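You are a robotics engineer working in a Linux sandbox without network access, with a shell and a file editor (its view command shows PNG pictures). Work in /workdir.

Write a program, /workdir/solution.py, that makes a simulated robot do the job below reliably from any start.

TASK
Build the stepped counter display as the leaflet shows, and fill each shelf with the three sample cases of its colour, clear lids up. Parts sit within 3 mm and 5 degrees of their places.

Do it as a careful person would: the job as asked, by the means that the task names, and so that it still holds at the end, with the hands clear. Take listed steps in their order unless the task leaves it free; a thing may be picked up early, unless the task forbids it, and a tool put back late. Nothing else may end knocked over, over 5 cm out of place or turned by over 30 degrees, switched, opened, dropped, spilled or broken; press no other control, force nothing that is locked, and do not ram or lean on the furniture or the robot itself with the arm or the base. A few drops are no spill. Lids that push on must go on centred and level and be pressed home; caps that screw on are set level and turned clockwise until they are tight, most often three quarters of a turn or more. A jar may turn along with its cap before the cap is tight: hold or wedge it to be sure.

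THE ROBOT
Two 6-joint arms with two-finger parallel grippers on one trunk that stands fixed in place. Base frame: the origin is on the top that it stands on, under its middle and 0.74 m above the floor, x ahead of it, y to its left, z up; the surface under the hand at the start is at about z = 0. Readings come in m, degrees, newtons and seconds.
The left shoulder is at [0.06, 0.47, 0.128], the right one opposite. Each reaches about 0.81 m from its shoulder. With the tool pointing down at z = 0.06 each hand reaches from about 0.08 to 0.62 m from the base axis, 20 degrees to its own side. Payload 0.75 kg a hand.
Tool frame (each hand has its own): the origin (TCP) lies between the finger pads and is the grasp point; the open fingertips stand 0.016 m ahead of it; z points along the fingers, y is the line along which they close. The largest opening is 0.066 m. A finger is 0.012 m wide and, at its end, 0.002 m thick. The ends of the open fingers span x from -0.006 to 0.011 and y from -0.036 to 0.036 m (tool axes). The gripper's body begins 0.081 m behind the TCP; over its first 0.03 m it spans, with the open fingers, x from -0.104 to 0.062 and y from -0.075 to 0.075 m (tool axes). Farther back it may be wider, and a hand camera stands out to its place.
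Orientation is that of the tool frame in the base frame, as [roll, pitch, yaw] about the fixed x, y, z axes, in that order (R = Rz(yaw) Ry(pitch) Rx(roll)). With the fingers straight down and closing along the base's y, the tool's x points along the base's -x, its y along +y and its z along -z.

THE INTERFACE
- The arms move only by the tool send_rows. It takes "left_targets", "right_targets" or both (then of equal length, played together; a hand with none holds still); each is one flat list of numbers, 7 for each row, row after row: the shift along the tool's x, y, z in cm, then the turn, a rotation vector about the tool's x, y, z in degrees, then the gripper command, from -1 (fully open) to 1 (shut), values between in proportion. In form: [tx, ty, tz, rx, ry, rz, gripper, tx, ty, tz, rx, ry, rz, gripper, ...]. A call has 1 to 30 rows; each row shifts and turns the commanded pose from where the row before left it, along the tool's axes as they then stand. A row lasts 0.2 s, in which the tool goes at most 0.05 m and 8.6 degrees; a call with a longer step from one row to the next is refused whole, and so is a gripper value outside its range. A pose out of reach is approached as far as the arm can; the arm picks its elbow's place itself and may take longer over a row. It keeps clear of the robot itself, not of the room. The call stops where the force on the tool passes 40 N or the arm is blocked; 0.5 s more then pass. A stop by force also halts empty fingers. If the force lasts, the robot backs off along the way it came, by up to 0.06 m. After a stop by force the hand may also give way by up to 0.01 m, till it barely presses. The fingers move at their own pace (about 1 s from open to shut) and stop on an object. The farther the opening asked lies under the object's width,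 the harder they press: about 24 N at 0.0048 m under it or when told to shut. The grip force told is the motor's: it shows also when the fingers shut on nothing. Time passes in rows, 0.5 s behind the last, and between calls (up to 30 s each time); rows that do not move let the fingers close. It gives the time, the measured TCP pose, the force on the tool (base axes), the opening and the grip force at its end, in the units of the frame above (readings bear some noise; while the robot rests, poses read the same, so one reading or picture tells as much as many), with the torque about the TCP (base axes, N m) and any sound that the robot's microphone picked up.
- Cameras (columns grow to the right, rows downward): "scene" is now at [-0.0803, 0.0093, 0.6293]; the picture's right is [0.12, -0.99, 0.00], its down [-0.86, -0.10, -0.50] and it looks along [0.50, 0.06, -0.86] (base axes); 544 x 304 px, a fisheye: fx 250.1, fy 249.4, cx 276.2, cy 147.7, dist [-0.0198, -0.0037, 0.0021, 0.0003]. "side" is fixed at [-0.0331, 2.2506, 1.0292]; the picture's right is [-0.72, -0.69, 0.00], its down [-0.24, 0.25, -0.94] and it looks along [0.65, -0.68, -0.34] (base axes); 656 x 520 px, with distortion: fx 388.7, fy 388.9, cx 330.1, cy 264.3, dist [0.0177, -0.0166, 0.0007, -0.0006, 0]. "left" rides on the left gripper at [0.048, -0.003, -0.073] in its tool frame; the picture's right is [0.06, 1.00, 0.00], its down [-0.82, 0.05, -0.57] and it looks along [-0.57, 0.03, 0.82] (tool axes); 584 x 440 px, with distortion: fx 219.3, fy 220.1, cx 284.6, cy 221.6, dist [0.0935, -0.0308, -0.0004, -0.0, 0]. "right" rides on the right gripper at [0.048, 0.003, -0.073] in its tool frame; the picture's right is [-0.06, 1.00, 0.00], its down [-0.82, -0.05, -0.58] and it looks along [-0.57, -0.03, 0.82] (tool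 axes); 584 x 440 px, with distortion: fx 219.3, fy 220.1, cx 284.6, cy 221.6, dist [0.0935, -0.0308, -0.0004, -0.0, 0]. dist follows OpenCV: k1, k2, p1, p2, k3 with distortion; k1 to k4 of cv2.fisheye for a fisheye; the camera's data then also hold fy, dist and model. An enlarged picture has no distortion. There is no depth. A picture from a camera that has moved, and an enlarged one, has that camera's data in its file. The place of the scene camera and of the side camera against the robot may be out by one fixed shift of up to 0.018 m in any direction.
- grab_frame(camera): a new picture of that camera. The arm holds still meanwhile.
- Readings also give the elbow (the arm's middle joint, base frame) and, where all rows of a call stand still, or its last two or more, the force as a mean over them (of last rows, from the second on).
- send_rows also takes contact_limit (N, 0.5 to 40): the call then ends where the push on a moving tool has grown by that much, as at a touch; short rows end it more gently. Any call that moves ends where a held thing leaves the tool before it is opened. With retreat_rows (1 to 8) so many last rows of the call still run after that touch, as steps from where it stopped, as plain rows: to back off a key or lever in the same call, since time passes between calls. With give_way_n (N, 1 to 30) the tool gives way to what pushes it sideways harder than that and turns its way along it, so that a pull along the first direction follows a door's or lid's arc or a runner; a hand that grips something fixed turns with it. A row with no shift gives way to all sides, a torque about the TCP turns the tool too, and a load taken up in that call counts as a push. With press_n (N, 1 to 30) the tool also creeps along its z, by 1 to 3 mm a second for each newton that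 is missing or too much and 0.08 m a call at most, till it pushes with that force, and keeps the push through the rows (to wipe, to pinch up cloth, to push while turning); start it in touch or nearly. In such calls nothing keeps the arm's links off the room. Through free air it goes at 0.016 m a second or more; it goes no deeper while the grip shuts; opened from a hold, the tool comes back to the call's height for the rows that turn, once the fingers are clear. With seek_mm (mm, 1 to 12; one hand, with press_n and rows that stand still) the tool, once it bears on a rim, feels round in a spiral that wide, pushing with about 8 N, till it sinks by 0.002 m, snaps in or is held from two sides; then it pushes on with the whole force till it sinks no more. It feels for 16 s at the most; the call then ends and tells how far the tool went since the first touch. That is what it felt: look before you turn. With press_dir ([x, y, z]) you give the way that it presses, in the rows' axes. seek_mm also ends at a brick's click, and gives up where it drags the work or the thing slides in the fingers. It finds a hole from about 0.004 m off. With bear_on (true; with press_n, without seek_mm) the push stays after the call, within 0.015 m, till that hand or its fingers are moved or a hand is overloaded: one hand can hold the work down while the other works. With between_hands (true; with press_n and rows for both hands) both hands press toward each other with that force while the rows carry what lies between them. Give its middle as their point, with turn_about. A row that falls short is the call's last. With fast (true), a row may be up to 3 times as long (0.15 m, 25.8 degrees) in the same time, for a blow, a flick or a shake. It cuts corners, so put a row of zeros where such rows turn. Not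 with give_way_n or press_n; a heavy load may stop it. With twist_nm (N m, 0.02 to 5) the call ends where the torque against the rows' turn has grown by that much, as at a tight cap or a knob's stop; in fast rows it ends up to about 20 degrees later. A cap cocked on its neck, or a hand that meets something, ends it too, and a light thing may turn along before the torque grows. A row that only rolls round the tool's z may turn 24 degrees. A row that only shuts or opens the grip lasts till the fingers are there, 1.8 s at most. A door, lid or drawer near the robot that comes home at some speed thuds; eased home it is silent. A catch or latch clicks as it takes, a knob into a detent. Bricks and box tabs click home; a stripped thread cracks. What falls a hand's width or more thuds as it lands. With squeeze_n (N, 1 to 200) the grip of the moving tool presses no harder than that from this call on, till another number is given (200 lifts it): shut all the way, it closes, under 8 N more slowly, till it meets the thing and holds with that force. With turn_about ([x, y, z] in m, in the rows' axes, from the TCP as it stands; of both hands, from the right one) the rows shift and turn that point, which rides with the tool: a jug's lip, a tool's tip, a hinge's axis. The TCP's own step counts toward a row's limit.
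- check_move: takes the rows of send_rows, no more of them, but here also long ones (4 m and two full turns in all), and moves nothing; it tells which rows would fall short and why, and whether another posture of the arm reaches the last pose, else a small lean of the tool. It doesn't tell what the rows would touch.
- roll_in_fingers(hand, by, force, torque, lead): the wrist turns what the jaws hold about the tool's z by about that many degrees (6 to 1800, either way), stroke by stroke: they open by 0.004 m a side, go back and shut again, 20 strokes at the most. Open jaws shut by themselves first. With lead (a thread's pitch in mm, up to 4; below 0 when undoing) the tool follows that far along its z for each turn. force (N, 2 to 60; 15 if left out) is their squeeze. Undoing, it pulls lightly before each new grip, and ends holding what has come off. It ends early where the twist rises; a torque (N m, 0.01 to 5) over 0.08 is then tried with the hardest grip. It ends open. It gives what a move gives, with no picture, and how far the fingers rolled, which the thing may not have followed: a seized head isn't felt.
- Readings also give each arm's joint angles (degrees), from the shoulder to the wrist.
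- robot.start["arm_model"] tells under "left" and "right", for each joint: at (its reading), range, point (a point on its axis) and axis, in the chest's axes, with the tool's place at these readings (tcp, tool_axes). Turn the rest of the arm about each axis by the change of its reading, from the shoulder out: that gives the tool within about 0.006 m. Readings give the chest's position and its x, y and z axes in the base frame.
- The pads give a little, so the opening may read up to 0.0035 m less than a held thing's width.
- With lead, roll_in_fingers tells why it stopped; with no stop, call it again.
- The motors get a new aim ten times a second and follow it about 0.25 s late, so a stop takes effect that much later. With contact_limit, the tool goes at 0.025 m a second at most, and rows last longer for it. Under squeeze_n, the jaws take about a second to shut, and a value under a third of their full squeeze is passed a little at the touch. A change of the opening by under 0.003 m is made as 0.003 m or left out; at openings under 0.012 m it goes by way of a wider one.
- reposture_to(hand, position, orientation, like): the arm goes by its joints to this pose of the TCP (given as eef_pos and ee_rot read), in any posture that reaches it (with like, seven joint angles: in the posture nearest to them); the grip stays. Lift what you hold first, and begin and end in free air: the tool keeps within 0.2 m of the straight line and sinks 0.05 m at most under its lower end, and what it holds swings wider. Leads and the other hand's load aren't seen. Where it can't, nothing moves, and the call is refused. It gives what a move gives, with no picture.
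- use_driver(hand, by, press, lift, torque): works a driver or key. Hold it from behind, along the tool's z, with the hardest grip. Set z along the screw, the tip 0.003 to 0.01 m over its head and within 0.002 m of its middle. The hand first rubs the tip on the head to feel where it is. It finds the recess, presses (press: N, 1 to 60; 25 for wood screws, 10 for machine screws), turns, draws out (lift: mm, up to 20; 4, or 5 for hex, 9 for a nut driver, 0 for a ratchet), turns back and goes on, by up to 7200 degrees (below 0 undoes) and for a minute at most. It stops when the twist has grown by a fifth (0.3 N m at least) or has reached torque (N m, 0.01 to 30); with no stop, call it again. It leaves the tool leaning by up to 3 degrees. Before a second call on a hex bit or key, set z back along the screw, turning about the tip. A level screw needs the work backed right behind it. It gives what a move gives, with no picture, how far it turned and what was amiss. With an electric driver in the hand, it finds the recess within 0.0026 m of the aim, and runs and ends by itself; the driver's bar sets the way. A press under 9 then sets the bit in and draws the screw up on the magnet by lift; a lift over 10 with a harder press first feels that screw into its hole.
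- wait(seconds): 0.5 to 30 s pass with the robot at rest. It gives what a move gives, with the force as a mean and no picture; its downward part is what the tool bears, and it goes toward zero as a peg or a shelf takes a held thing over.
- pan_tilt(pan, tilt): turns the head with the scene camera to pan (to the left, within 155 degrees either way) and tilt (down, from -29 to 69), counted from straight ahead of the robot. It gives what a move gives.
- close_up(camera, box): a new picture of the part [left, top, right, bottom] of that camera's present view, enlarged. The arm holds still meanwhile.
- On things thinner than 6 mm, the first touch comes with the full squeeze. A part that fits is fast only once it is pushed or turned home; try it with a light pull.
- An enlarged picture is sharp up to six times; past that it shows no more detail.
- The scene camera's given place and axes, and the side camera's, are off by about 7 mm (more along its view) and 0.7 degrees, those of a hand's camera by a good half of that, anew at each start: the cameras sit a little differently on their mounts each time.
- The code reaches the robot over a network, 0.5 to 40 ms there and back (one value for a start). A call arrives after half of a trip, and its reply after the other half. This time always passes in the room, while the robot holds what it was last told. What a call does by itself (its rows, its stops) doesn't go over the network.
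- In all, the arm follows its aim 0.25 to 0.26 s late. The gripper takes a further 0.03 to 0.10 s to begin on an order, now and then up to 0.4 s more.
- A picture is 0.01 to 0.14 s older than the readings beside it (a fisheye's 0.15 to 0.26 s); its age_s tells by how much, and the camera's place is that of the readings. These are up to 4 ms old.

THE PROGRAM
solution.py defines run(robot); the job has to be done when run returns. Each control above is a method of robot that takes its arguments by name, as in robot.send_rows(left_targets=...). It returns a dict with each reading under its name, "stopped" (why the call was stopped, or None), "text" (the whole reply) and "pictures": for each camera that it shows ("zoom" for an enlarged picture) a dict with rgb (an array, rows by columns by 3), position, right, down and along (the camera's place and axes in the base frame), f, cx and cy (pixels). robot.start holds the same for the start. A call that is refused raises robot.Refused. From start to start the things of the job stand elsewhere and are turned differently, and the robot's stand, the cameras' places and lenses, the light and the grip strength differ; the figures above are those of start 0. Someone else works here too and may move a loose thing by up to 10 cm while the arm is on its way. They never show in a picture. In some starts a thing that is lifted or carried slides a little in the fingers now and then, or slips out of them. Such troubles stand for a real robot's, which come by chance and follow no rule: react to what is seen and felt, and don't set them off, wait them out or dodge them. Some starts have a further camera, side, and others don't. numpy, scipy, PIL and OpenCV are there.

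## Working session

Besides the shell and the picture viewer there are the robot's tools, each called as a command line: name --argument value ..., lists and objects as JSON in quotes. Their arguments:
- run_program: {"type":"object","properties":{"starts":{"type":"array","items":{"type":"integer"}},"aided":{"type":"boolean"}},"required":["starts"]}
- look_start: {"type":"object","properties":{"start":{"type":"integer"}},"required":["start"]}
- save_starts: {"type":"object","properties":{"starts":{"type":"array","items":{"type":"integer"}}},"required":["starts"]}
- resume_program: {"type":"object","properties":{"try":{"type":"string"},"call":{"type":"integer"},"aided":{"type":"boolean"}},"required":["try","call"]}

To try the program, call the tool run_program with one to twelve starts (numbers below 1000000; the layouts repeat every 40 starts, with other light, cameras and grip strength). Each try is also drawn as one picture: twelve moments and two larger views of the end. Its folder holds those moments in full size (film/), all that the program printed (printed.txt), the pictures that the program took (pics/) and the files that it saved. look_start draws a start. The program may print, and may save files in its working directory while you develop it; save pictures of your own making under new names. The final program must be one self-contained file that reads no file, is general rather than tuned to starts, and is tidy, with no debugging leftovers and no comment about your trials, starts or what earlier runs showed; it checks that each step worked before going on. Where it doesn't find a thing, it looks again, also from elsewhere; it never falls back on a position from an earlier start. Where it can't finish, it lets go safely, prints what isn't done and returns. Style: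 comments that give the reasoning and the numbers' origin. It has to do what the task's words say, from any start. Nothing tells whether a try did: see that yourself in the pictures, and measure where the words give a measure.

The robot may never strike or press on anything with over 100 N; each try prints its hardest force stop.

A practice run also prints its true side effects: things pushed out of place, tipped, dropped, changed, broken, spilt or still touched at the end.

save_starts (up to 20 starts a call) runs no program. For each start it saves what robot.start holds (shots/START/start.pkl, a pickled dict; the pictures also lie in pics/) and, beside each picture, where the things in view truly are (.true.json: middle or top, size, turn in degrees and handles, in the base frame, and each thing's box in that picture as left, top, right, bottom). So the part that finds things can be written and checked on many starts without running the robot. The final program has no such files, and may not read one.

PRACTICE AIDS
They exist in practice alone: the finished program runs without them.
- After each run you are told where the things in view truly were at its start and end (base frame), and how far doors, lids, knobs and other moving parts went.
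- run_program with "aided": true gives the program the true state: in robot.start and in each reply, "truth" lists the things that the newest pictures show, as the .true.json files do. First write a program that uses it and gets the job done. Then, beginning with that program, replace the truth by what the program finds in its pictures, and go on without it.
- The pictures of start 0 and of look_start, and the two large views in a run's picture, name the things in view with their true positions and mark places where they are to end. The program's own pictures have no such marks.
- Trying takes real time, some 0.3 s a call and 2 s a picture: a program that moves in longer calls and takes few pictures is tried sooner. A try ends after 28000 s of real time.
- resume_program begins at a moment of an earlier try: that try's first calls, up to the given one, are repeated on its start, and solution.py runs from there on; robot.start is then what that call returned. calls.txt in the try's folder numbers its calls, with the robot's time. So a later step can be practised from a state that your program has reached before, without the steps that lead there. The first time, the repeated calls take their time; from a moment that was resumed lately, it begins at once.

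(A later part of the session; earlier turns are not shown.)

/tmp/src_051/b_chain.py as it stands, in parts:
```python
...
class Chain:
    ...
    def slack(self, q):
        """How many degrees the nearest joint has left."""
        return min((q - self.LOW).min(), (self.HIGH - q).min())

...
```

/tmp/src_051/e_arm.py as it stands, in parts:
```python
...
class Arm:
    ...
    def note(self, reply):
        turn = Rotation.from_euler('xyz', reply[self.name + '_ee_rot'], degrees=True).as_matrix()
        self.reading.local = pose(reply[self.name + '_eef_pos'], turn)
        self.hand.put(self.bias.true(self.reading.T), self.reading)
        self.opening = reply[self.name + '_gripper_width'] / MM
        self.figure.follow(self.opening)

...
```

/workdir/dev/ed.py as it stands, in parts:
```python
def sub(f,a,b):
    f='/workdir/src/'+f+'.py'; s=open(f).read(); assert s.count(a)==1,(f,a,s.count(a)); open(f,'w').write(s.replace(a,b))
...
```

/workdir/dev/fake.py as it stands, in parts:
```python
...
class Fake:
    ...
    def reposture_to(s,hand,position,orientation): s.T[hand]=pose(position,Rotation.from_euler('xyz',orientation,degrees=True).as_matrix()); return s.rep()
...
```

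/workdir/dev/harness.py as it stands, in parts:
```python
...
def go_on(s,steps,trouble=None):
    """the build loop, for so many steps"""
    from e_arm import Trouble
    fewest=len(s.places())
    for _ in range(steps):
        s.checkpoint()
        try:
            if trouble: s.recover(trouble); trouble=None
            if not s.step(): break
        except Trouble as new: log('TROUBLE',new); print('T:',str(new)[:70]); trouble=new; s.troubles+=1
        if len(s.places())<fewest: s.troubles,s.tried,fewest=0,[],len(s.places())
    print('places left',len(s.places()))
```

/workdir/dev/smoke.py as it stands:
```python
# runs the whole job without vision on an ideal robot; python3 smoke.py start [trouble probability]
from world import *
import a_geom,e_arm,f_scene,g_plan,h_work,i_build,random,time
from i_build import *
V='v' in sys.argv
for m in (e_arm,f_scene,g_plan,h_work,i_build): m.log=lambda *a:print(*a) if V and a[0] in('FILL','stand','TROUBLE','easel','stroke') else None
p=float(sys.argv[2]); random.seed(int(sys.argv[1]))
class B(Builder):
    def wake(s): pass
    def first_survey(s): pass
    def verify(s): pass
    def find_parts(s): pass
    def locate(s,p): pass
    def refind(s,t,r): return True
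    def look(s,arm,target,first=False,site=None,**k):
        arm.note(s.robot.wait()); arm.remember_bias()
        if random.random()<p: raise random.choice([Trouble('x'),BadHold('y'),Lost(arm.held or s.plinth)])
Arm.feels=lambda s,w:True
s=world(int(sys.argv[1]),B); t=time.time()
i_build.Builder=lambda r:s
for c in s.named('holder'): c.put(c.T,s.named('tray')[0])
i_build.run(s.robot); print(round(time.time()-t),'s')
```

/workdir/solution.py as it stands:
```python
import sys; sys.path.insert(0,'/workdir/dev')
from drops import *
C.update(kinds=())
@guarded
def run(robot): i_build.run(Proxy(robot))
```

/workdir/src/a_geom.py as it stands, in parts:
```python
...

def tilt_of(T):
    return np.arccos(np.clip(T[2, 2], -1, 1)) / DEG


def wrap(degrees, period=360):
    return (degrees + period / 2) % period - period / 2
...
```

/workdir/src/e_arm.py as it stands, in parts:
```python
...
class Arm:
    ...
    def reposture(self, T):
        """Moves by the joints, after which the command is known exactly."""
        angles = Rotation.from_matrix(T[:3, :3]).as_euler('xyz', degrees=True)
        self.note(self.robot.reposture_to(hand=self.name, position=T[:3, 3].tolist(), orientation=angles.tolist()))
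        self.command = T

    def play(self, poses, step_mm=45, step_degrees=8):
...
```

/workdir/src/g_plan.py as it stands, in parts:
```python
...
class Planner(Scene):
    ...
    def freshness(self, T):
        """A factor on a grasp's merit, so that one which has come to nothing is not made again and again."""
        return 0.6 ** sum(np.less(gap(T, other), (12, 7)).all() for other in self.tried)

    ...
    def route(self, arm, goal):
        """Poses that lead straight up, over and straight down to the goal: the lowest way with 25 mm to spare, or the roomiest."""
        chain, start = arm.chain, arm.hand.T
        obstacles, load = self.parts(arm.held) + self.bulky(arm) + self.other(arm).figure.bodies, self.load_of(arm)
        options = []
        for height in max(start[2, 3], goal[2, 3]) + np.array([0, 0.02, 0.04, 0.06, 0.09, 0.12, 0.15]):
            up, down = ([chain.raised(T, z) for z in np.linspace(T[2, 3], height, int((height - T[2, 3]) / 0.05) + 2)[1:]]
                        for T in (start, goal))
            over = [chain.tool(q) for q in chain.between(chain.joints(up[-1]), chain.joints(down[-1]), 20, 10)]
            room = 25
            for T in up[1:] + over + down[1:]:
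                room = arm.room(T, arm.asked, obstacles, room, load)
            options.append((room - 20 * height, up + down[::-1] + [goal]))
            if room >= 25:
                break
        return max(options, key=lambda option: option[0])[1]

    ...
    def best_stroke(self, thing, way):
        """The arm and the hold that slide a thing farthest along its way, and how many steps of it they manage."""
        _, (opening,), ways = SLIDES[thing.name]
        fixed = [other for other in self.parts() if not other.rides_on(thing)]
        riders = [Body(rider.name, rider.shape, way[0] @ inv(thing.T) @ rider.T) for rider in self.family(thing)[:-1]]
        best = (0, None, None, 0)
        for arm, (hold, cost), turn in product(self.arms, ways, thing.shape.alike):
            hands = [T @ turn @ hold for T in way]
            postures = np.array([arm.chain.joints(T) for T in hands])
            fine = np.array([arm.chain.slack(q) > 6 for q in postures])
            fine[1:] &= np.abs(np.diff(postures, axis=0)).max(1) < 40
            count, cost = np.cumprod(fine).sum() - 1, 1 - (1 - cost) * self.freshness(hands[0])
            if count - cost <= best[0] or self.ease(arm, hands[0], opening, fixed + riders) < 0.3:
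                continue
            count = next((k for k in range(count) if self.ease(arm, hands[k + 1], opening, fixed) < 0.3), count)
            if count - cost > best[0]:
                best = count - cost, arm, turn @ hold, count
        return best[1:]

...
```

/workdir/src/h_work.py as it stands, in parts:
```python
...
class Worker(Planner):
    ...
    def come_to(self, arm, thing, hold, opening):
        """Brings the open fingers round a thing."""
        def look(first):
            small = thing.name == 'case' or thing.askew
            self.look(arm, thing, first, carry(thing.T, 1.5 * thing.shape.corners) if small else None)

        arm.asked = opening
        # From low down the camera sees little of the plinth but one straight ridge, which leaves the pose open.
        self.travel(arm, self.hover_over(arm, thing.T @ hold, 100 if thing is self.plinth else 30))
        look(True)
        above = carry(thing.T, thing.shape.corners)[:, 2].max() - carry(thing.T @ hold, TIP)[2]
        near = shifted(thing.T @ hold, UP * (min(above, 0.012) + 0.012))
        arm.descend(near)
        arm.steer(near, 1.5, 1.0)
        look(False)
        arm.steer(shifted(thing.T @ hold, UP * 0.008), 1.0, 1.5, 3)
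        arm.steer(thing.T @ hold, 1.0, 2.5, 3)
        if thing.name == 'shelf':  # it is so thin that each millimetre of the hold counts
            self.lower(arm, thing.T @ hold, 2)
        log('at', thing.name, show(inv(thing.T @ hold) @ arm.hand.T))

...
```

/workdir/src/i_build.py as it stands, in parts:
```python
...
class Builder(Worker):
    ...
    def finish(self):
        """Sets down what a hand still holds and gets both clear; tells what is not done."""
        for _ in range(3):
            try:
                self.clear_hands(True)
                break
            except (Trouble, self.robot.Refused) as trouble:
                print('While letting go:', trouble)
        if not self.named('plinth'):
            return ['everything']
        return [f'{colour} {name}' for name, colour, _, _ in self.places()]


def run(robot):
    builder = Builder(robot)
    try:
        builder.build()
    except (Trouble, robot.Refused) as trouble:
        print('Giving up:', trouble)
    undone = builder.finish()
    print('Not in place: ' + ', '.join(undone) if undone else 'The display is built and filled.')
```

```bash
cd /workdir/dev; grep -ln tilt_of *.py; cat > e1.py <<'E'
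from ed import *
sub('g_plan','''            fine = np.array([arm.chain.slack(q) > 6 for q in postures])
            fine[1:] &= np.abs(np.diff(postures, axis=0)).max(1) < 40
            count, cost = np.cumprod(fine).sum() - 1, 1 - (1 - cost) * self.freshness(hands[0])
''','''            slacks = np.array([arm.chain.slack(q) for q in postures])
            fine = slacks > 6
            fine[1:] &= np.abs(np.diff(postures, axis=0)).max(1) < 40
            count = np.cumprod(fine).sum() - 1
            cost = 1 - (1 - cost) * self.freshness(hands[0]) * np.clip(slacks[0] / 20, 0, 1)
''')
sub('h_work',"""        if thing.name == 'shelf':  # it is so thin that each millimetre of the hold counts""","""        if thing.name in ('shelf', 'plinth'):  # they are so low that each millimetre of the hold counts""")
sub('e_arm','''        """Moves by the joints, after which the command is known exactly."""
        angles = Rotation.from_matrix(T[:3, :3]).as_euler('xyz', degrees=True)
        self.note(self.robot.reposture_to(hand=self.name, position=T[:3, 3].tolist(), orientation=angles.tolist()))
        self.command = T
''','''        """Moves by the joints, after which the command is known exactly. If that is refused, the reading stands in."""
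        angles = Rotation.from_matrix(T[:3, :3]).as_euler('xyz', degrees=True)
        self.command = self.reading.T
        with suppress(self.robot.Refused):
            self.note(self.robot.reposture_to(hand=self.name, position=T[:3, 3].tolist(), orientation=angles.tolist()))
            self.command = T
''')
sub('a_geom','''def tilt_of(T):
    return np.arccos(np.clip(T[2, 2], -1, 1)) / DEG


''','')
sub('i_build',"""            except Trouble as new:
""","""            except (Trouble, ValueError) as new:  # ValueError: a fit that has broken down
""")
sub('i_build',"""            except (Trouble, self.robot.Refused) as trouble:
                print('While letting go:', trouble)""","""            except Exception as trouble:
                print('While letting go:', trouble)""")
sub('i_build',"""    except (Trouble, robot.Refused) as trouble:
        print('Giving up:', trouble)""","""    except Exception as trouble:  # whatever it is, the hands still have to let go
        print('Giving up:', trouble)""")
sub('g_plan','''        """Poses that lead straight up, over and straight down to the goal: the lowest way with 25 mm to spare, or the roomiest."""''','''        """Poses that lead straight up, over and down to the goal: the lowest way with 25 mm to spare, or the roomiest."""''')
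E
PYTHONPATH=. python3 e1.py; python3 build.py /tmp/sol.py; cat ../src/f_scene.py
```

```text
why.py
never read: ['run']
undefined: set()
2187 lines; longer than 130: []
from e_arm import *


# ------------------------------------------------------------------ finding the things

TABLE = np.array([[0.22, -0.56], [0.72, 0.56]])  # the part of the table's top where things are looked for
HOLDERS = {'cheek': (92, 8, 12), 'header': (8, 105, 25)}
# The parts, those first that hide others or stand free: name, colour and how many.
KINDS = [('shelf', 'yellow', 1), ('shelf', 'pink', 1), ('cheek', 'wood', 2), ('header', 'blue', 1), ('shelf', 'teal', 1),
         *(('case', colour, 3) for colour in STEPS)]
GRIPPED = {name: count for name, _, count in KINDS}
LEVEL = spread((1, 1, 0.2), (0.05, 0.05, 0.5))  # how well a thing that stands level is known after a fit
SEATED = spread((0.4, 0.3, 0.2), (0.3, 0.1, 0.2))  # and a part on the display
# The share of a thing's edges that has to show where it is believed to be; about half of what a good view gives.
CLEAR = {'plinth': 0.38, 'cheek': 0.42, 'shelf': 0.5, 'case': 0.36, 'header': 0.45, 'tray': 0.4, 'easel': 0.25}


def on_table(point):
    return ((point[:2] > TABLE[0]) & (point[:2] < TABLE[1])).all()


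class Scene:
    """What is known of the things on the table. Their frame is that of the scene camera, set level."""

    def __init__(self, robot):
        self.robot = robot
        self.left, self.right = self.arms = Arm(robot, 'left'), Arm(robot, 'right')
        self.shapes = {'plinth': plinth_shape(), 'cheek': cheek_shape(), 'shelf': shelf_shape(), 'case': case_shape(),
                       'header': header_shape(), 'easel': easel_shape(),
                       'board': block_shape((-96, 96), (-103, 103), (0, BOARD))}
        self.things, self.views, self.doubted = [], [], []
        self.head = self.lens = self.white = None
        self.level = False

    def named(self, name, colour=None):
        return [thing for thing in self.things if thing.name == name and colour in (None, thing.colour)]

    @property
    def plinth(self):
        return self.named('plinth')[0]

    def blockers(self):
        return self.things + self.left.figure.bodies + self.right.figure.bodies

    def aim_head(self, pan, tilt):
        self.robot.pan_tilt(pan=pan, tilt=tilt)
        self.robot.wait(seconds=0.5)
        self.lens = self.robot.grab_frame(camera='scene')['pictures']['scene']
        self.head = Body('head', local=pose(self.lens['position']))

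    def scene_view(self, points, aspect=1.0, least=70):
        turn = pose(turn=camera_pose(self.lens)[:3, :3])
        box = box_around(carry(inv(self.head.T @ turn), points), self.lens, aspect, least)
        picture = self.robot.close_up(camera='scene', box=box)['pictures']['zoom']
        camera = Body('camera', local=pose(turn=camera_pose(picture)[:3, :3]), parent=self.head)
        if self.white is None:
            view = View(picture, camera)
            grid = np.stack(np.meshgrid(*np.linspace(*TABLE, 60).T, 0), -1)[:, :, 0]
            self.white = white_of(view.sample(view.rgb, view.project(grid)))
        return View(picture, camera, self.white)

    def hand_view(self, arm, points=None, least=130):
        """The hand camera's view of the points, or all of its view."""
        box = [0, 0, *arm.lens['rgb'].shape[1::-1]]
        if points is not None:
            eye = arm.mount.T @ pose(turn=arm.lens_pose[:3, :3])
            box = box_around(carry(inv(eye), points), arm.lens, box[3] / box[2], least)
        picture = self.robot.close_up(camera=arm.name, box=box)['pictures']['zoom']
        if arm.white is None:
            arm.white = white_of(picture['rgb'].astype(float))
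        camera = Body('camera', local=pose(turn=(inv(arm.reading.T) @ camera_pose(picture))[:3, :3]), parent=arm.mount)
        return View(picture, camera, arm.white)

    def find_fingers(self, arm):
        """The camera sits some mm off its given place; the outline of the open fingers shows where it is.

        They are nearly as dark as the trays. So the hand turns, and each pixel is taken where it is brightest.
        """
        fingers, views = arm.figure.fingers, []
        for turn in (0, 80, 40, -80, -40):
            arm.follow([arm.parking @ flat(0, 0, 0, turn)])
            arm.note(self.robot.wait(seconds=0.5))
            views.append(self.hand_view(arm, carry(arm.hand.T, np.array(list(product((-15, 20), (-55, 55), (-5, 25)))) * MM)))
        arm.follow([arm.parking])
        # All below a third of the table's brightness is made equal, which hides the edges within the fingers.
        rgb, (cx, cy) = np.max([view.rgb for view in views], 0).clip(50), views[0].centre
        view = View({'rgb': rgb, 'f': views[0].f, 'cx': cx, 'cy': cy}, views[0].camera)
        fit = Fit([(view, fingers)], {arm.mount: spread(4.5, 0.45)}, [])
        starts = [[pose(arm.lens_pose[:3, 3] + arm.lens_pose[:3, 2] * ahead * MM, rot('z', turn))]
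                  for ahead, turn in product(range(-16, 17, 2), (-0.7, 0, 0.7))]
        fit.search(view, fingers, 60, starts, keep=30).refine()
        self.last_fit = fit  # DBG
        log('fingers', round(fit.quality(), 2), show(arm.mount.local @ pose(-arm.lens_pose[:3, 3])))

    def wide_view(self):
        self.views.append(self.scene_view(np.array(list(product((0.12, 0.74), (-0.55, 0.55), (0,)))), 0.6))
        return self.views[-1]

    def closer(self, centre, reach):
        """A sharp view of everything within reach of the centre, from this survey's pictures if one has it."""
        cube = np.array(list(product((-1, 1), (-1, 1), (-0.2, 0.4))))
        for view in self.views:
            if view.f > 700 and view.shows(centre + cube * reach):
                return view
        self.views.append(self.scene_view(centre + cube * max(1.1 * reach, 0.15)))
        return self.views[-1]

    def unexplained(self, view, thing):
        """The pixels of the thing's colour that no other thing accounts for, with letters and glints filled in."""
        # Wood and yellow are alike, and they also show in the print and in glints on other parts.
        others = [other for other in self.things if other.colour and not other.rides_on(thing)
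                  and thing.colour in ('wood', 'yellow', other.colour)]
        size = 1 + int(view.f / 600)
        mask = cv2.morphologyEx(view.coloured(thing.colour).astype(np.uint8), cv2.MORPH_CLOSE, np.ones((4 * size - 1,) * 2))
        return mask & ~view.covered(others, grow=size)

    def blobs(self, thing):
        """Middles of the unexplained patches of the thing's colour, largest first."""
        patches = []
        for view in self.views:
            _, _, stats, middles = cv2.connectedComponentsWithStats(self.unexplained(view, thing))
            points = view.on_level(middles[1:], thing.shape.middle[2])
            areas = stats[1:, cv2.CC_STAT_AREA] * (norm(points - view.camera.T[:3, 3]) / view.f) ** 2
            patches += [(a, p) for a, p in zip(areas, points) if a > 0.06 * thing.shape.radius ** 2 and on_table(p)]
        blobs = []
        for _, point in sorted(patches, key=lambda patch: -patch[0]):
            if all(norm(point - other) > 0.25 * thing.shape.radius + 0.005 for other in blobs):
                blobs.append(point)
        return blobs

    def colour_share(self, view, thing):
        """How much of what the view should show of a thing has its colour."""
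        dots = carry(thing.T, thing.shape.painted)
        dots = dots[~hidden(dots, view.camera, [body for body in self.blockers() if body is not thing])]
        seen = view.sample(self.unexplained(view, thing), view.project(dots)[None]) if len(dots) else 0
        return np.sum(seen) / (len(dots) + 1)

    def family(self, thing):
        return [other for other in self.things if other.rides_on(thing) and other is not thing] + [thing]

    def floor_at(self, thing, point):
        """The height of what a thing stands on at this point: parts may be on a tray, the rest is on the table."""
        trays = self.named('tray')
        on_tray = not trays[1:] or any((np.abs(carry(inv(tray.T), point)) < tray.shape.corners.max(0))[:2].all()
                                       for tray in trays)
        return TRAY_FLOOR * MM * (thing.name in GRIPPED and on_tray)

    def levelled(self, thing):
        """The thing's pose if it stands level on the table or its tray."""
        return flat(*thing.T[:2, 3], self.floor_at(thing, thing.T[:3, 3]), yaw_of(thing.T))

    def settle(self, thing):
        """Sets right what is certain about a thing's pose, so that small errors cannot add up; gives the rest's spread."""
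        if thing.askew:
            return spread(2.5, 4)
        thing.local = self.levelled(thing) if thing.parent is None else thing.seat
        return LEVEL if thing.parent is None else SEATED

    def forget(self, thing):
        self.things = [other for other in self.things if not other.rides_on(thing)]

    def match(self, thing, view, starts, reach):
        """Fits a thing that is within reach of one of these poses, and tells how much of its edge shows."""
        bodies = self.family(thing)
        height, tilt = (1, 0.15) if self.level else (12, 0.6)
        thing.local = starts[len(starts) // 2]
        fit = Fit([(view, bodies)], {thing: spread((300, 300, height), (tilt, tilt, 1000))}, {*self.blockers(), thing})
        radius = reach * view.f / norm(thing.T[:3, 3] - view.camera.T[:3, 3])
        colour = {}
        if thing.colour:
            # Where another thing is, this one may be hidden.
            others = view.covered([other for other in self.things if other.colour and other not in bodies])
            colour = dict(paint=self.unexplained(view, thing) + 0.5 * others,
                          judge=lambda: self.colour_share(view, thing) ** 2)
        fit.search(view, bodies, radius, [[start] for start in starts], **colour)
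        # Now that the turn is right, a second search settles where along its long edges the thing lies.
        return fit.search(view, bodies, 30, keep=3, **colour).refine().quality()

    def turns(self, thing, view, centre):
        """The thing's poses at the centre, turned every way; from one to the next its ends move by 6 pixels."""
        step = min(6 * norm(centre - view.camera.T[:3, 3]) / (view.f * thing.shape.radius) / DEG, 15)
        period = 360 / len(thing.shape.alike) if not any(t.colour for t in self.family(thing)[:-1]) else 360
        return [flat(*centre[:2], self.floor_at(thing, centre), yaw) for yaw in np.arange(0, period, step)]

    def find(self, thing, given=None):
        """Tries the unexplained patches of the thing's colour till it fits one. given: the only view to use."""
        shape, best = thing.shape, (0, thing.T)
        blobs = self.blobs(thing)[:5]
        # The near part of a thing may be hidden; then its middle lies nearer than that of its patch.
        for blob in blobs[:1] + [blob - (0.25 * shape.radius, 0, 0) for blob in blobs[:1]] + blobs[1:]:
            view = given or self.closer(blob, shape.radius + 0.01)
            quality = self.match(thing, view, self.turns(thing, view, blob), 0.015 + 0.35 * shape.radius)
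            share = self.colour_share(view, thing)
            log(f'find {thing.name} {thing.colour} {(thing.T[:3, 3] / MM).round(1)} {yaw_of(thing.T):.0f} q{quality:.2f} c{share:.2f}')
            if share > 0.4 and quality > best[0] and on_table(thing.T[:3, 3]):
                best = quality, thing.T
            if best[0] > CLEAR[thing.name] + 0.12:
                break
        thing.local = best[1]
        return best[0] > CLEAR[thing.name]

    def find_new(self, name, colour, count=1, given=None):
        while len(self.named(name, colour)) < count:
            thing = Body(name, self.shapes[name], colour=colour)
            if name in HOLDERS and not self.named('tray')[1:]:
                self.things.append(Body('holder', holder_shape(*HOLDERS[name]), parent=thing))
            if not self.find(thing, given):
                return self.forget(thing)
            self.things.append(thing)

    def refind(self, thing, reach):
        """Fits a thing, with all that is on it, within reach of where it was; tells whether it is there."""
        before = thing.local
        view = self.closer(thing.T[:3, 3], thing.shape.radius + reach) if thing.name != 'easel' else self.wide_view()
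        turn = min(reach / thing.shape.radius / DEG, 30)
        starts = [before @ flat(0, 0, 0, yaw) for yaw in np.linspace(-turn, turn, 2 * int(turn / 3) + 3)]
        stayed = Fit([(view, self.family(thing))], {thing: 2 * LEVEL}, self.blockers()).refine().quality(), thing.local
        moved = self.match(thing, view, starts, reach), thing.local
        quality, thing.local = moved if moved[0] > stayed[0] + 0.04 else stayed
        share = self.colour_share(view, thing) if thing.colour else 1
        there = quality > CLEAR[thing.name] and share > 0.3
        log(f'refind {thing.name} {thing.colour} q{quality:.2f} c{share:.2f}', show(inv(before) @ thing.local), '' if there else 'GONE')
        thing.local = self.levelled(thing) if there else before
        return there

    def resting(self, part):
        """The part's pose after it has sunk straight down onto what is under it."""
        ghost = Body(part.name, part.shape, part.T)
        while carry(ghost.T, part.shape.corners)[:, 2].min() > 0.002 and (room := clearance([ghost], self.things, 0.01)) > -0.001:
            ghost.local = shifted(ghost.T, -UP * max(room, 0.002))
        return ghost.T

    def can_lie(self, part):
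        """Whether the part's pose is one of rest: neither in the air nor sunk into the table or another thing."""
        dots = carry(part.T, part.shape.painted)
        inside = np.min([solid.distance(carry(inv(thing.T), dots)) for thing in self.things for solid in thing.shape.solids], 0)
        return np.mean(np.minimum(inside, dots[:, 2]) < 0) < 0.25 and gap(self.resting(part), part.T)[0] < 7

    def match_fallen(self, part, rest, views):
        """Fits a part that may have bounced and tipped from its pose at rest, and tells how much of its edge shows."""
        random = np.random.default_rng(0)
        sights, blockers = [(view, [part]) for view in views], self.blockers() + [part]
        # Turns that move its corners by 5 mm.
        turns = 0.005 / norm(np.ptp(part.shape.corners, axis=0) / 2 * (1 - np.eye(3)))
        guesses = [rest]
        for view, wild in product(views, (0.2, 0.5, 1, 1, 1.5)):
            steps = random.normal(size=(100, 6)) * np.r_[0.015, 0.015, 0.008, turns * (1, 1, 2)] * wild
            radius = 0.03 * view.f / norm(rest[:3, 3] - view.camera.T[:3, 3])
            fit = Fit(sights, {part: spread(15, 6)}, blockers)
            fit.search(view, [part], radius, [[rest @ from_step(step)] for step in steps], ~view.covered(self.named(part.name)))
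            guesses.append(part.T)
        results = []
        for part.local in guesses:
            for _ in range(2):
                fit = Fit(sights, {part: np.r_[[0.004] * 3, 0.3 * turns]}, blockers).hunt().refine()
            possible = self.can_lie(part)
            results.append((fit.merit(possible), fit.quality() * possible, part.local))
        log('  guesses', [(round(float(m)), round(float(q), 2)) for m, q, _ in results])
        _, quality, part.local = max(results, key=lambda result: result[0])
        self.last_fit = fit.refine()  # DBG
        return quality

    def check_display(self):
        """Doubts those of the display's uppermost parts that the scene camera does not see on their seats."""
        parts = self.family(self.plinth)[:-1]
        if parts:
            view = self.scene_view(np.concatenate([carry(part.T, part.shape.corners) for part in parts]))
            for part in parts:
                self.settle(part)
            fit = Fit([(view, parts + [self.plinth])], {self.plinth: LEVEL, **{part: SEATED for part in parts}},
                      self.blockers()).refine()
            log('display', [(part.name[:2], round(float(fit.quality(part)), 2)) for part in parts])
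            for part in parts:
                bears = any(other.parent is part or (part.name == 'cheek' and other.name == 'shelf') for other in parts)
                if not bears and fit.quality(part) < CLEAR[part.name] and fit.tally(part)[1] > 10 and part not in self.doubted:
                    self.doubted.append(part)
                    part.seat = None

    def verify(self):
        """Makes sure that each thing is where it was. A part that is not is forgotten, other things are followed."""
        self.views = []
        self.wide_view()
        missing = []
        for thing in [thing for thing in self.things if thing.parent is None]:
            if not self.refind(thing, 0.008):
                missing.append(thing)
        for thing in missing:
            if thing.name in GRIPPED:
                self.forget(thing)
        for thing in missing:
            if thing.name not in GRIPPED and not self.refind(thing, 0.11) and thing is self.plinth:
                before = thing.local
                if not self.find(thing):
                    thing.local = before
                    raise Lost(thing)
        self.check_display()

    def find_parts(self):
        for kind in KINDS:
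            self.find_new(*kind)

    def survey(self):
        self.verify()
        self.find_parts()

    def find_easel(self):
        """The leaflet stands between the robot and the work, facing away."""
        easel = Body('easel', self.shapes['easel'])
        starts = [flat(x, y, 0, yaw) for x, y, yaw in product(np.arange(0.24, 0.39, 0.028), np.arange(-0.24, 0.25, 0.03),
                                                              range(-18, 19, 3))]
        quality = self.match(easel, self.views[0], starts, 0.028)
        log('easel', (easel.T[:3, 3] / MM).round(1), round(yaw_of(easel.T), 1), round(quality, 2))
        if quality > 0.25:
            self.things.append(easel)

    def find_tray(self, parts, half_y):
        """A tray lies under these parts and is turned as the first of them."""
        tray = Body('tray', tray_shape(half_y))
        centre = np.mean([part.T[:3, 3] for part in parts], 0)
        view = self.closer(centre, 0.17)
        starts = [flat(*centre[:2], 0, yaw_of(parts[0].T) + turn) for turn in range(-6, 7, 2)]
        quality = self.match(tray, view, starts, 0.14)
        log('tray', (tray.T[:3, 3] / MM).round(1), round(yaw_of(tray.T), 1), round(quality, 2))
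        if quality > 0.25:
            self.things.append(tray)

    def level_head(self):
        """Corrects the scene camera's height and tilt: the things' sizes are known and they stand level,
        the plinth on the table and the rest on trays."""
        things = [thing for thing in self.things if thing.parent is None]
        fit = Fit([(view, [thing for thing in things if view.shows(thing.T[:3, 3])]) for view in self.views],
                  {self.head: spread((0, 0, 14), (0.8, 0.8, 0)),
                   **{thing: spread((30, 30, 0.2), (0.05, 0.05, 3)) for thing in things}}, self.blockers())
        fit.believed[1:] = [flat(*thing.T[:2, 3], TRAY_FLOOR * MM * (thing.name != 'plinth'), yaw_of(thing.T))
                            for thing in things]
        fit.refine(((4, 1.8), (4, 1.5), (3, 1.0)))
        self.level = True
        log('head', (to_step(inv(fit.believed[0]) @ self.head.T) / [MM, MM, MM, DEG, DEG, DEG]).round(2))

    def first_survey(self):
        # The first aim has the table's working part in the middle of the picture; the others are for looking again.
        for aim in ((0, 46), (8, 38), (-8, 54)):
            self.things, self.views = [], []
            self.aim_head(*aim)
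            self.wide_view()
            for kind in [('plinth', 'wood')] + KINDS[:3]:
                self.find_new(*kind)
            if all(self.named(name) for name in ('plinth', 'cheek', 'shelf')):
                break
        else:
            raise Trouble('the plinth or its parts are nowhere to be seen')
        self.level_head()
        self.find_easel()
        self.find_tray(self.named('cheek'), 150)
        self.find_new('header', 'blue')
        self.find_new('shelf', 'teal')
        self.find_tray(self.named('shelf') + self.named('header'), 120)
        for holder in self.named('holder'):
            holder.put(holder.T, min(self.named('tray'), key=lambda tray: gap(tray.T, holder.T)[0], default=None))
        self.find_parts()
```

```bash
cd /workdir/dev; python3 build.py; cat smk.sh; timeout 500 python3 smoke.py 6 0.03 2>&1 | tail -5
```

```text
never read: ['run']
undefined: set()
2187 lines; longer than 130: []
for s in $*; do python3 smoke.py $s 0 v | grep -E "FILL shelf|built|Not|TROU" | awk '{print $3,$8,$(NF-4),$(NF-2)$(NF-1)$NF}' | tr '\n' ';'; echo; done
Trying again: y
Trying again: y
Trying again: the plinth is not where it was
The display is built and filled.
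11 s
```

run_program --starts '[120,133,134]'

```text
start 120: the program ran to its end; ended at 1070 s after 993 calls; force stops 0; side effects: none; picture: runs/059_start120/film.png
truly, at the start (base frame, m): display plinth middle [0.52, 0.017, 0.011], turned 100.0 degrees; stepped cheek middle [0.53, 0.187, 0.055], turned 90.0 degrees; stepped cheek middle [0.53, 0.235, 0.055], turned 90.0 degrees; display shelf middle [0.562, -0.266, 0.009], turned 102.0 degrees; sample case middle [0.53, 0.345, 0.013], turned 83.0 degrees; sample case middle [0.605, 0.285, 0.013], turned 83.0 degrees; sample case middle [0.364, 0.391, 0.009], turned 147.0 degrees; display shelf middle [0.49, -0.282, 0.009], turned 102.0 degrees; sample case middle [0.605, 0.405, 0.013], turned 93.0 degrees; sample case middle [0.427, 0.28, 0.013], turned -6.0 degrees; sample case middle [0.53, 0.285, 0.013], turned 98.0 degrees; display shelf middle [0.635, -0.251, 0.009], turned 102.0 degrees; sample case middle [0.469, 0.39, 0.013], turned 44.0 degrees; sample case middle [0.552, 0.422, 0.013], turned 163.0 degrees; sample case middle [0.605, 0.345, 0.013], turned 88.0 degrees; header sign middle [0.429, -0.294, 0.042], turned 102.0 degrees
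truly, at the end (base frame, m): display plinth middle [0.447, 0.019, 0.011], turned -160.0 degrees; stepped cheek middle [0.53, 0.05, 0.06], turned -160.0 degrees; stepped cheek middle [0.365, -0.012, 0.06], turned -160.0 degrees; display shelf middle [0.427, 0.075, 0.038], turned -160.0 degrees; sample case middle [0.477, 0.093, 0.046], turned 110.0 degrees; sample case middle [0.427, 0.074, 0.046], turned 20.0 degrees; sample case middle [0.376, 0.056, 0.046], turned 110.0 degrees; display shelf middle [0.445, 0.026, 0.06], turned -160.0 degrees; sample case middle [0.394, 0.007, 0.068], turned 20.0 degrees; sample case middle [0.496, 0.044, 0.068], turned 20.0 degrees; sample case middle [0.445, 0.026, 0.068], turned 111.0 degrees; display shelf middle [0.463, -0.022, 0.082], turned 21.0 degrees; sample case middle [0.412, -0.041, 0.09], turned 110.0 degrees; sample case middle [0.514, -0.004, 0.09], turned -159.0 degrees; sample case middle [0.462, -0.023, 0.09], turned 111.0 degrees; header sign middle [0.473, -0.053, 0.119], turned 20.0 degrees
Trying again: the right arm stopped: stopped in row 14 (right hand): the held thing left the tool; the commanded pose is now the measured one
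The display is built and filled.

start 133: the program ran to its end; ended at 988 s after 917 calls; force stops 0; side effects: none; picture: runs/059_start133/film.png
truly, at the start (base frame, m): display plinth middle [0.52, 0.037, 0.011], turned 82.0 degrees; stepped cheek middle [0.521, 0.204, 0.055], turned 90.0 degrees; stepped cheek middle [0.521, 0.252, 0.055], turned 90.0 degrees; display shelf middle [0.54, -0.243, 0.009], turned 98.0 degrees; sample case middle [0.522, 0.362, 0.013], turned 83.0 degrees; sample case middle [0.597, 0.301, 0.013], turned 83.0 degrees; sample case middle [0.408, 0.365, 0.013], turned 40.0 degrees; display shelf middle [0.467, -0.254, 0.009], turned 98.0 degrees; sample case middle [0.579, 0.422, 0.013], turned -3.0 degrees; sample case middle [0.408, 0.299, 0.013], turned 92.0 degrees; sample case middle [0.522, 0.302, 0.013], turned 98.0 degrees; display shelf middle [0.613, -0.232, 0.009], turned 98.0 degrees; sample case middle [0.467, 0.335, 0.013], turned 92.0 degrees; sample case middle [0.485, 0.414, 0.013], turned -86.0 degrees; sample case middle [0.597, 0.361, 0.013], turned 88.0 degrees; header sign middle [0.405, -0.263, 0.042], turned 98.0 degrees
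truly, at the end (base frame, m): display plinth middle [0.472, 0.017, 0.011], turned -129.0 degrees; stepped cheek middle [0.417, -0.052, 0.06], turned -129.0 degrees; stepped cheek middle [0.528, 0.085, 0.06], turned -129.0 degrees; display shelf middle [0.426, 0.054, 0.038], turned 51.0 degrees; sample case middle [0.461, 0.095, 0.046], turned 141.0 degrees; sample case middle [0.393, 0.012, 0.046], turned 51.0 degrees; sample case middle [0.426, 0.053, 0.046], turned 141.0 degrees; display shelf middle [0.467, 0.021, 0.06], turned -129.0 degrees; sample case middle [0.432, -0.021, 0.068], turned 51.0 degrees; sample case middle [0.501, 0.063, 0.068], turned 52.0 degrees; sample case middle [0.467, 0.022, 0.068], turned 141.0 degrees; display shelf middle [0.507, -0.012, 0.082], turned 51.0 degrees; sample case middle [0.473, -0.055, 0.09], turned 141.0 degrees; sample case middle [0.541, 0.029, 0.09], turned -39.0 degrees; sample case middle [0.506, -0.012, 0.09], turned 141.0 degrees; header sign middle [0.532, -0.033, 0.119], turned 51.0 degrees
The display is built and filled.

start 134: the program ran to its end; ended at 1030 s after 955 calls; force stops 0; side effects: none; picture: runs/059_start134/film.png
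truly, at the start (base frame, m): display plinth middle [0.577, -0.034, 0.011], turned -91.0 degrees; stepped cheek middle [0.53, 0.137, 0.055], turned 90.0 degrees; stepped cheek middle [0.53, 0.185, 0.055], turned 90.0 degrees; display shelf middle [0.56, -0.34, 0.009], turned 96.0 degrees; sample case middle [0.53, 0.295, 0.013], turned 83.0 degrees; sample case middle [0.616, 0.235, 0.013], turned 146.0 degrees; sample case middle [0.46, 0.374, 0.013], turned -143.0 degrees; display shelf middle [0.487, -0.347, 0.009], turned 96.0 degrees; sample case middle [0.475, 0.309, 0.013], turned -10.0 degrees; sample case middle [0.589, 0.299, 0.013], turned -43.0 degrees; sample case middle [0.53, 0.235, 0.013], turned 98.0 degrees; display shelf middle [0.634, -0.332, 0.009], turned 96.0 degrees; sample case middle [0.362, 0.261, 0.009], turned 99.0 degrees; sample case middle [0.363, 0.369, 0.009], turned 112.0 degrees; sample case middle [0.603, 0.369, 0.013], turned 113.0 degrees; header sign middle [0.425, -0.354, 0.042], turned 96.0 degrees
truly, at the end (base frame, m): display plinth middle [0.457, -0.042, 0.011], turned 40.0 degrees; stepped cheek middle [0.39, -0.099, 0.06], turned -140.0 degrees; stepped cheek middle [0.525, 0.015, 0.06], turned -140.0 degrees; display shelf middle [0.419, 0.003, 0.038], turned 40.0 degrees; sample case middle [0.378, -0.032, 0.046], turned 40.0 degrees; sample case middle [0.42, 0.003, 0.046], turned 130.0 degrees; sample case middle [0.46, 0.038, 0.046], turned -140.0 degrees; display shelf middle [0.453, -0.036, 0.06], turned 40.0 degrees; sample case middle [0.494, 0.0, 0.068], turned 40.0 degrees; sample case middle [0.413, -0.071, 0.068], turned -50.0 degrees; sample case middle [0.454, -0.036, 0.068], turned 130.0 degrees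; display shelf middle [0.487, -0.076, 0.082], turned -140.0 degrees; sample case middle [0.446, -0.111, 0.09], turned -140.0 degrees; sample case middle [0.529, -0.041, 0.09], turned 40.0 degrees; sample case middle [0.487, -0.075, 0.09], turned 130.0 degrees; header sign middle [0.508, -0.1, 0.119], turned 40.0 degrees
The display is built and filled.
```

```bash
cd /workdir; ls runs/059_start120 runs/059_start120/film | head -40; cp solution.py /tmp/solution_059.py; cp -r src /tmp/src_059; sed -n 1,16p src/d_shapes.py; tail -3 runs/059_start120/calls.txt | cut -c1-300
```

```text
runs/059_start120:
calls.txt
film
film.png
pics
printed.txt
solution.py

runs/059_start120/film:
00_0s.png
01_45s.png
02_79s.png
03_123s.png
04_175s.png
05_245s.png
06_343s.png
07_484s.png
08_670s.png
09_784s.png
10_919s.png
11_1070s.png
from c_vision import *


# ------------------------------------------------------------------ the things (mm, measured in enlarged pictures)

CHEEK_Y = 88  # grooves and slots lie this far from the middle
BOARD, RIDGE = 9, 21  # heights of the plinth's board and of the ridges that hold the grooves
STEPS = {'pink': (60, 24), 'teal': (8, 46), 'yellow': (-44, 68)}  # the leaflet's order; tab's x and tread's height
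POCKETS, POCKET_FLOOR, SHELF_TOP = (54, -54, 0), 4, 9.9  # the middle one is filled last
FORK_X, FORK_FLOOR, TONGUE = -77, 82, 10
TRAY_FLOOR = 4
WORN = 0.35  # the wooden parts' edges are rounded, so they show this much lower


def plinth_shape():
    """x runs along the grooves."""
991 1068.1 s wait
992 1069.2 s send_rows
993 1070.3 s send_rows
```

View /workdir/runs/059_start120/film.png

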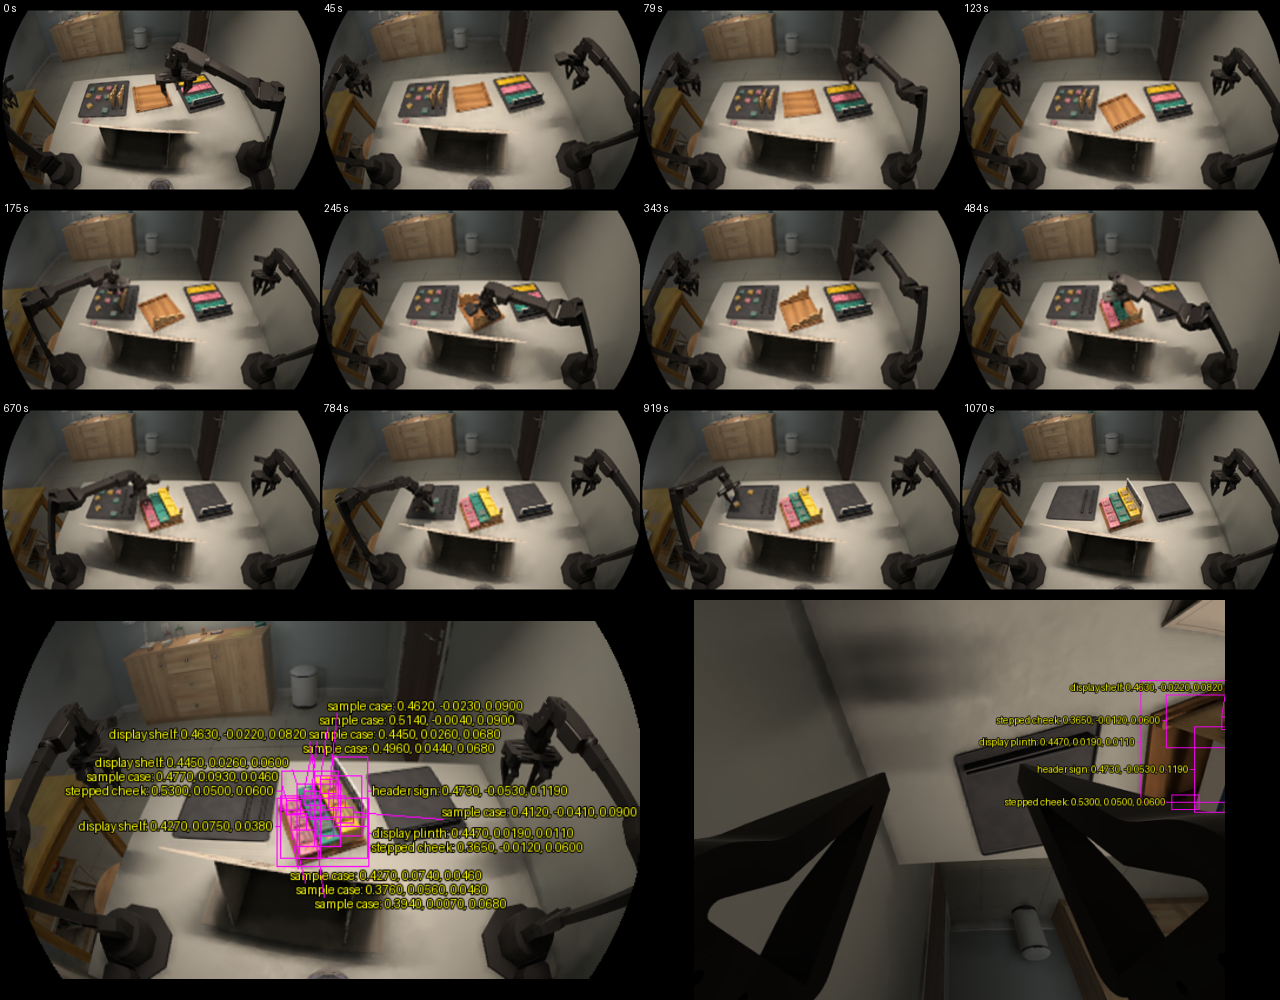

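```bash
cd /workdir; grep -n -A22 "^def header_shape" src/d_shapes.py; ls runs/058_start81/pics | tail -12; ls runs/058_start83/pics | tail -6; ls dev/*.png dev/v | head -60
```

```text
86:def header_shape():
87-    """y runs along the sign, which is printed on both faces. Its tongue goes between the cheeks."""
88-    s = Shape(turns=2)
89-    tongue = [(-84.2, TONGUE), (-84.2, 3), (-82.5, 0), (82.5, 0), (84.2, 3), (84.2, TONGUE)]
90-    top = list(rounded(100, 37.5, 7.4)[:8] + (0, 37.5))
91-    rim, panel = np.array(top + [(-100, TONGUE)] + tongue + [(100, TONGUE)]), rounded(90, 24.3) + (0, 46.3)
92-    for x, outline in product((-2, 2), (rim, panel)):
93-        for a, b in zip(outline, np.roll(outline, -1, 0)):
94-            s.line((x, *a), (x, *b), np.cross((1, 0, 0), (0, *(b - a))) * (outline is panel))
95-    s.hull([(x, y, z) for y, z in rim[[0, 3, 4, 7, 8, -1]] for x in (-2, 2)])
96-    s.hull([(x, y, z) for y, z in tongue for x in (-2, 2)])
97-    s.painted = np.array(list(product((0,), range(-84, 85, 8), range(36, 65, 4)))) * MM
98-    return s
99-
100-
101-def tray_shape(half_y):
102-    s = Shape(turns=2)
103-    s.ring(140, half_y, 0, None, 12)
104-    s.ring(138.5, half_y - 1.5, 10, None, 10.5)
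105-    s.box((-140, 140), (-half_y, half_y), (0, TRAY_FLOOR))
106-    for k in (-1, 1):
107-        s.box((k * 136, k * 140), (-half_y, half_y), (0, 10))
108-        s.box((-140, 140), (k * (half_y - 4), k * half_y), (0, 10))
968_zoom.json
968_zoom.png
969_zoom.json
969_zoom.png
970_zoom.json
970_zoom.png
971_zoom.json
971_zoom.png
972_zoom.json
972_zoom.png
973_zoom.json
973_zoom.png
994_zoom.json
994_zoom.png
995_zoom.json
995_zoom.png
996_zoom.json
996_zoom.png
dev/v:
a.png
a.txt
b.txt
cal0.jpg
cal1.jpg
cal10.jpg
cal11.jpg
cal12.jpg
cal13.jpg
cal14.jpg
cal15.jpg
cal16.jpg
cal17.jpg
cal18.jpg
cal2.jpg
cal3.jpg
cal4.jpg
cal5.jpg
cal6.jpg
cal7.jpg
cal8.jpg
cal9.jpg
leaf0.png
leaf1.png
sheet.png
t.png
things0.pkl
things1.pkl
things2.pkl
things3.pkl
things4.pkl
things5.pkl
things6.pkl
things7.pkl
things8.pkl
things9.pklls: cannot access 'dev/*.png': No such file or directory
```

```bash
cd /workdir; python3 - <<'E'
import cv2,glob,numpy as np
ims=[]
for r in ('058_start81','058_start83'):
    f=sorted(glob.glob(f'runs/{r}/pics/*_zoom.png'),key=lambda s:int(s.split('/')[-1].split('_')[0]))[-1]
    im=cv2.imread(f); ims.append(cv2.resize(im,(int(im.shape[1]*520/im.shape[0]),520)))
l=cv2.imread('dev/v/leaf0.png'); ims.append(cv2.resize(l,(int(l.shape[1]*520/l.shape[0]),520)))
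cv2.imwrite('dev/v/t.png',np.hstack(ims)); print([i.shape for i in ims])
E
```

```text
[(520, 520, 3), (520, 520, 3), (520, 884, 3)]
```

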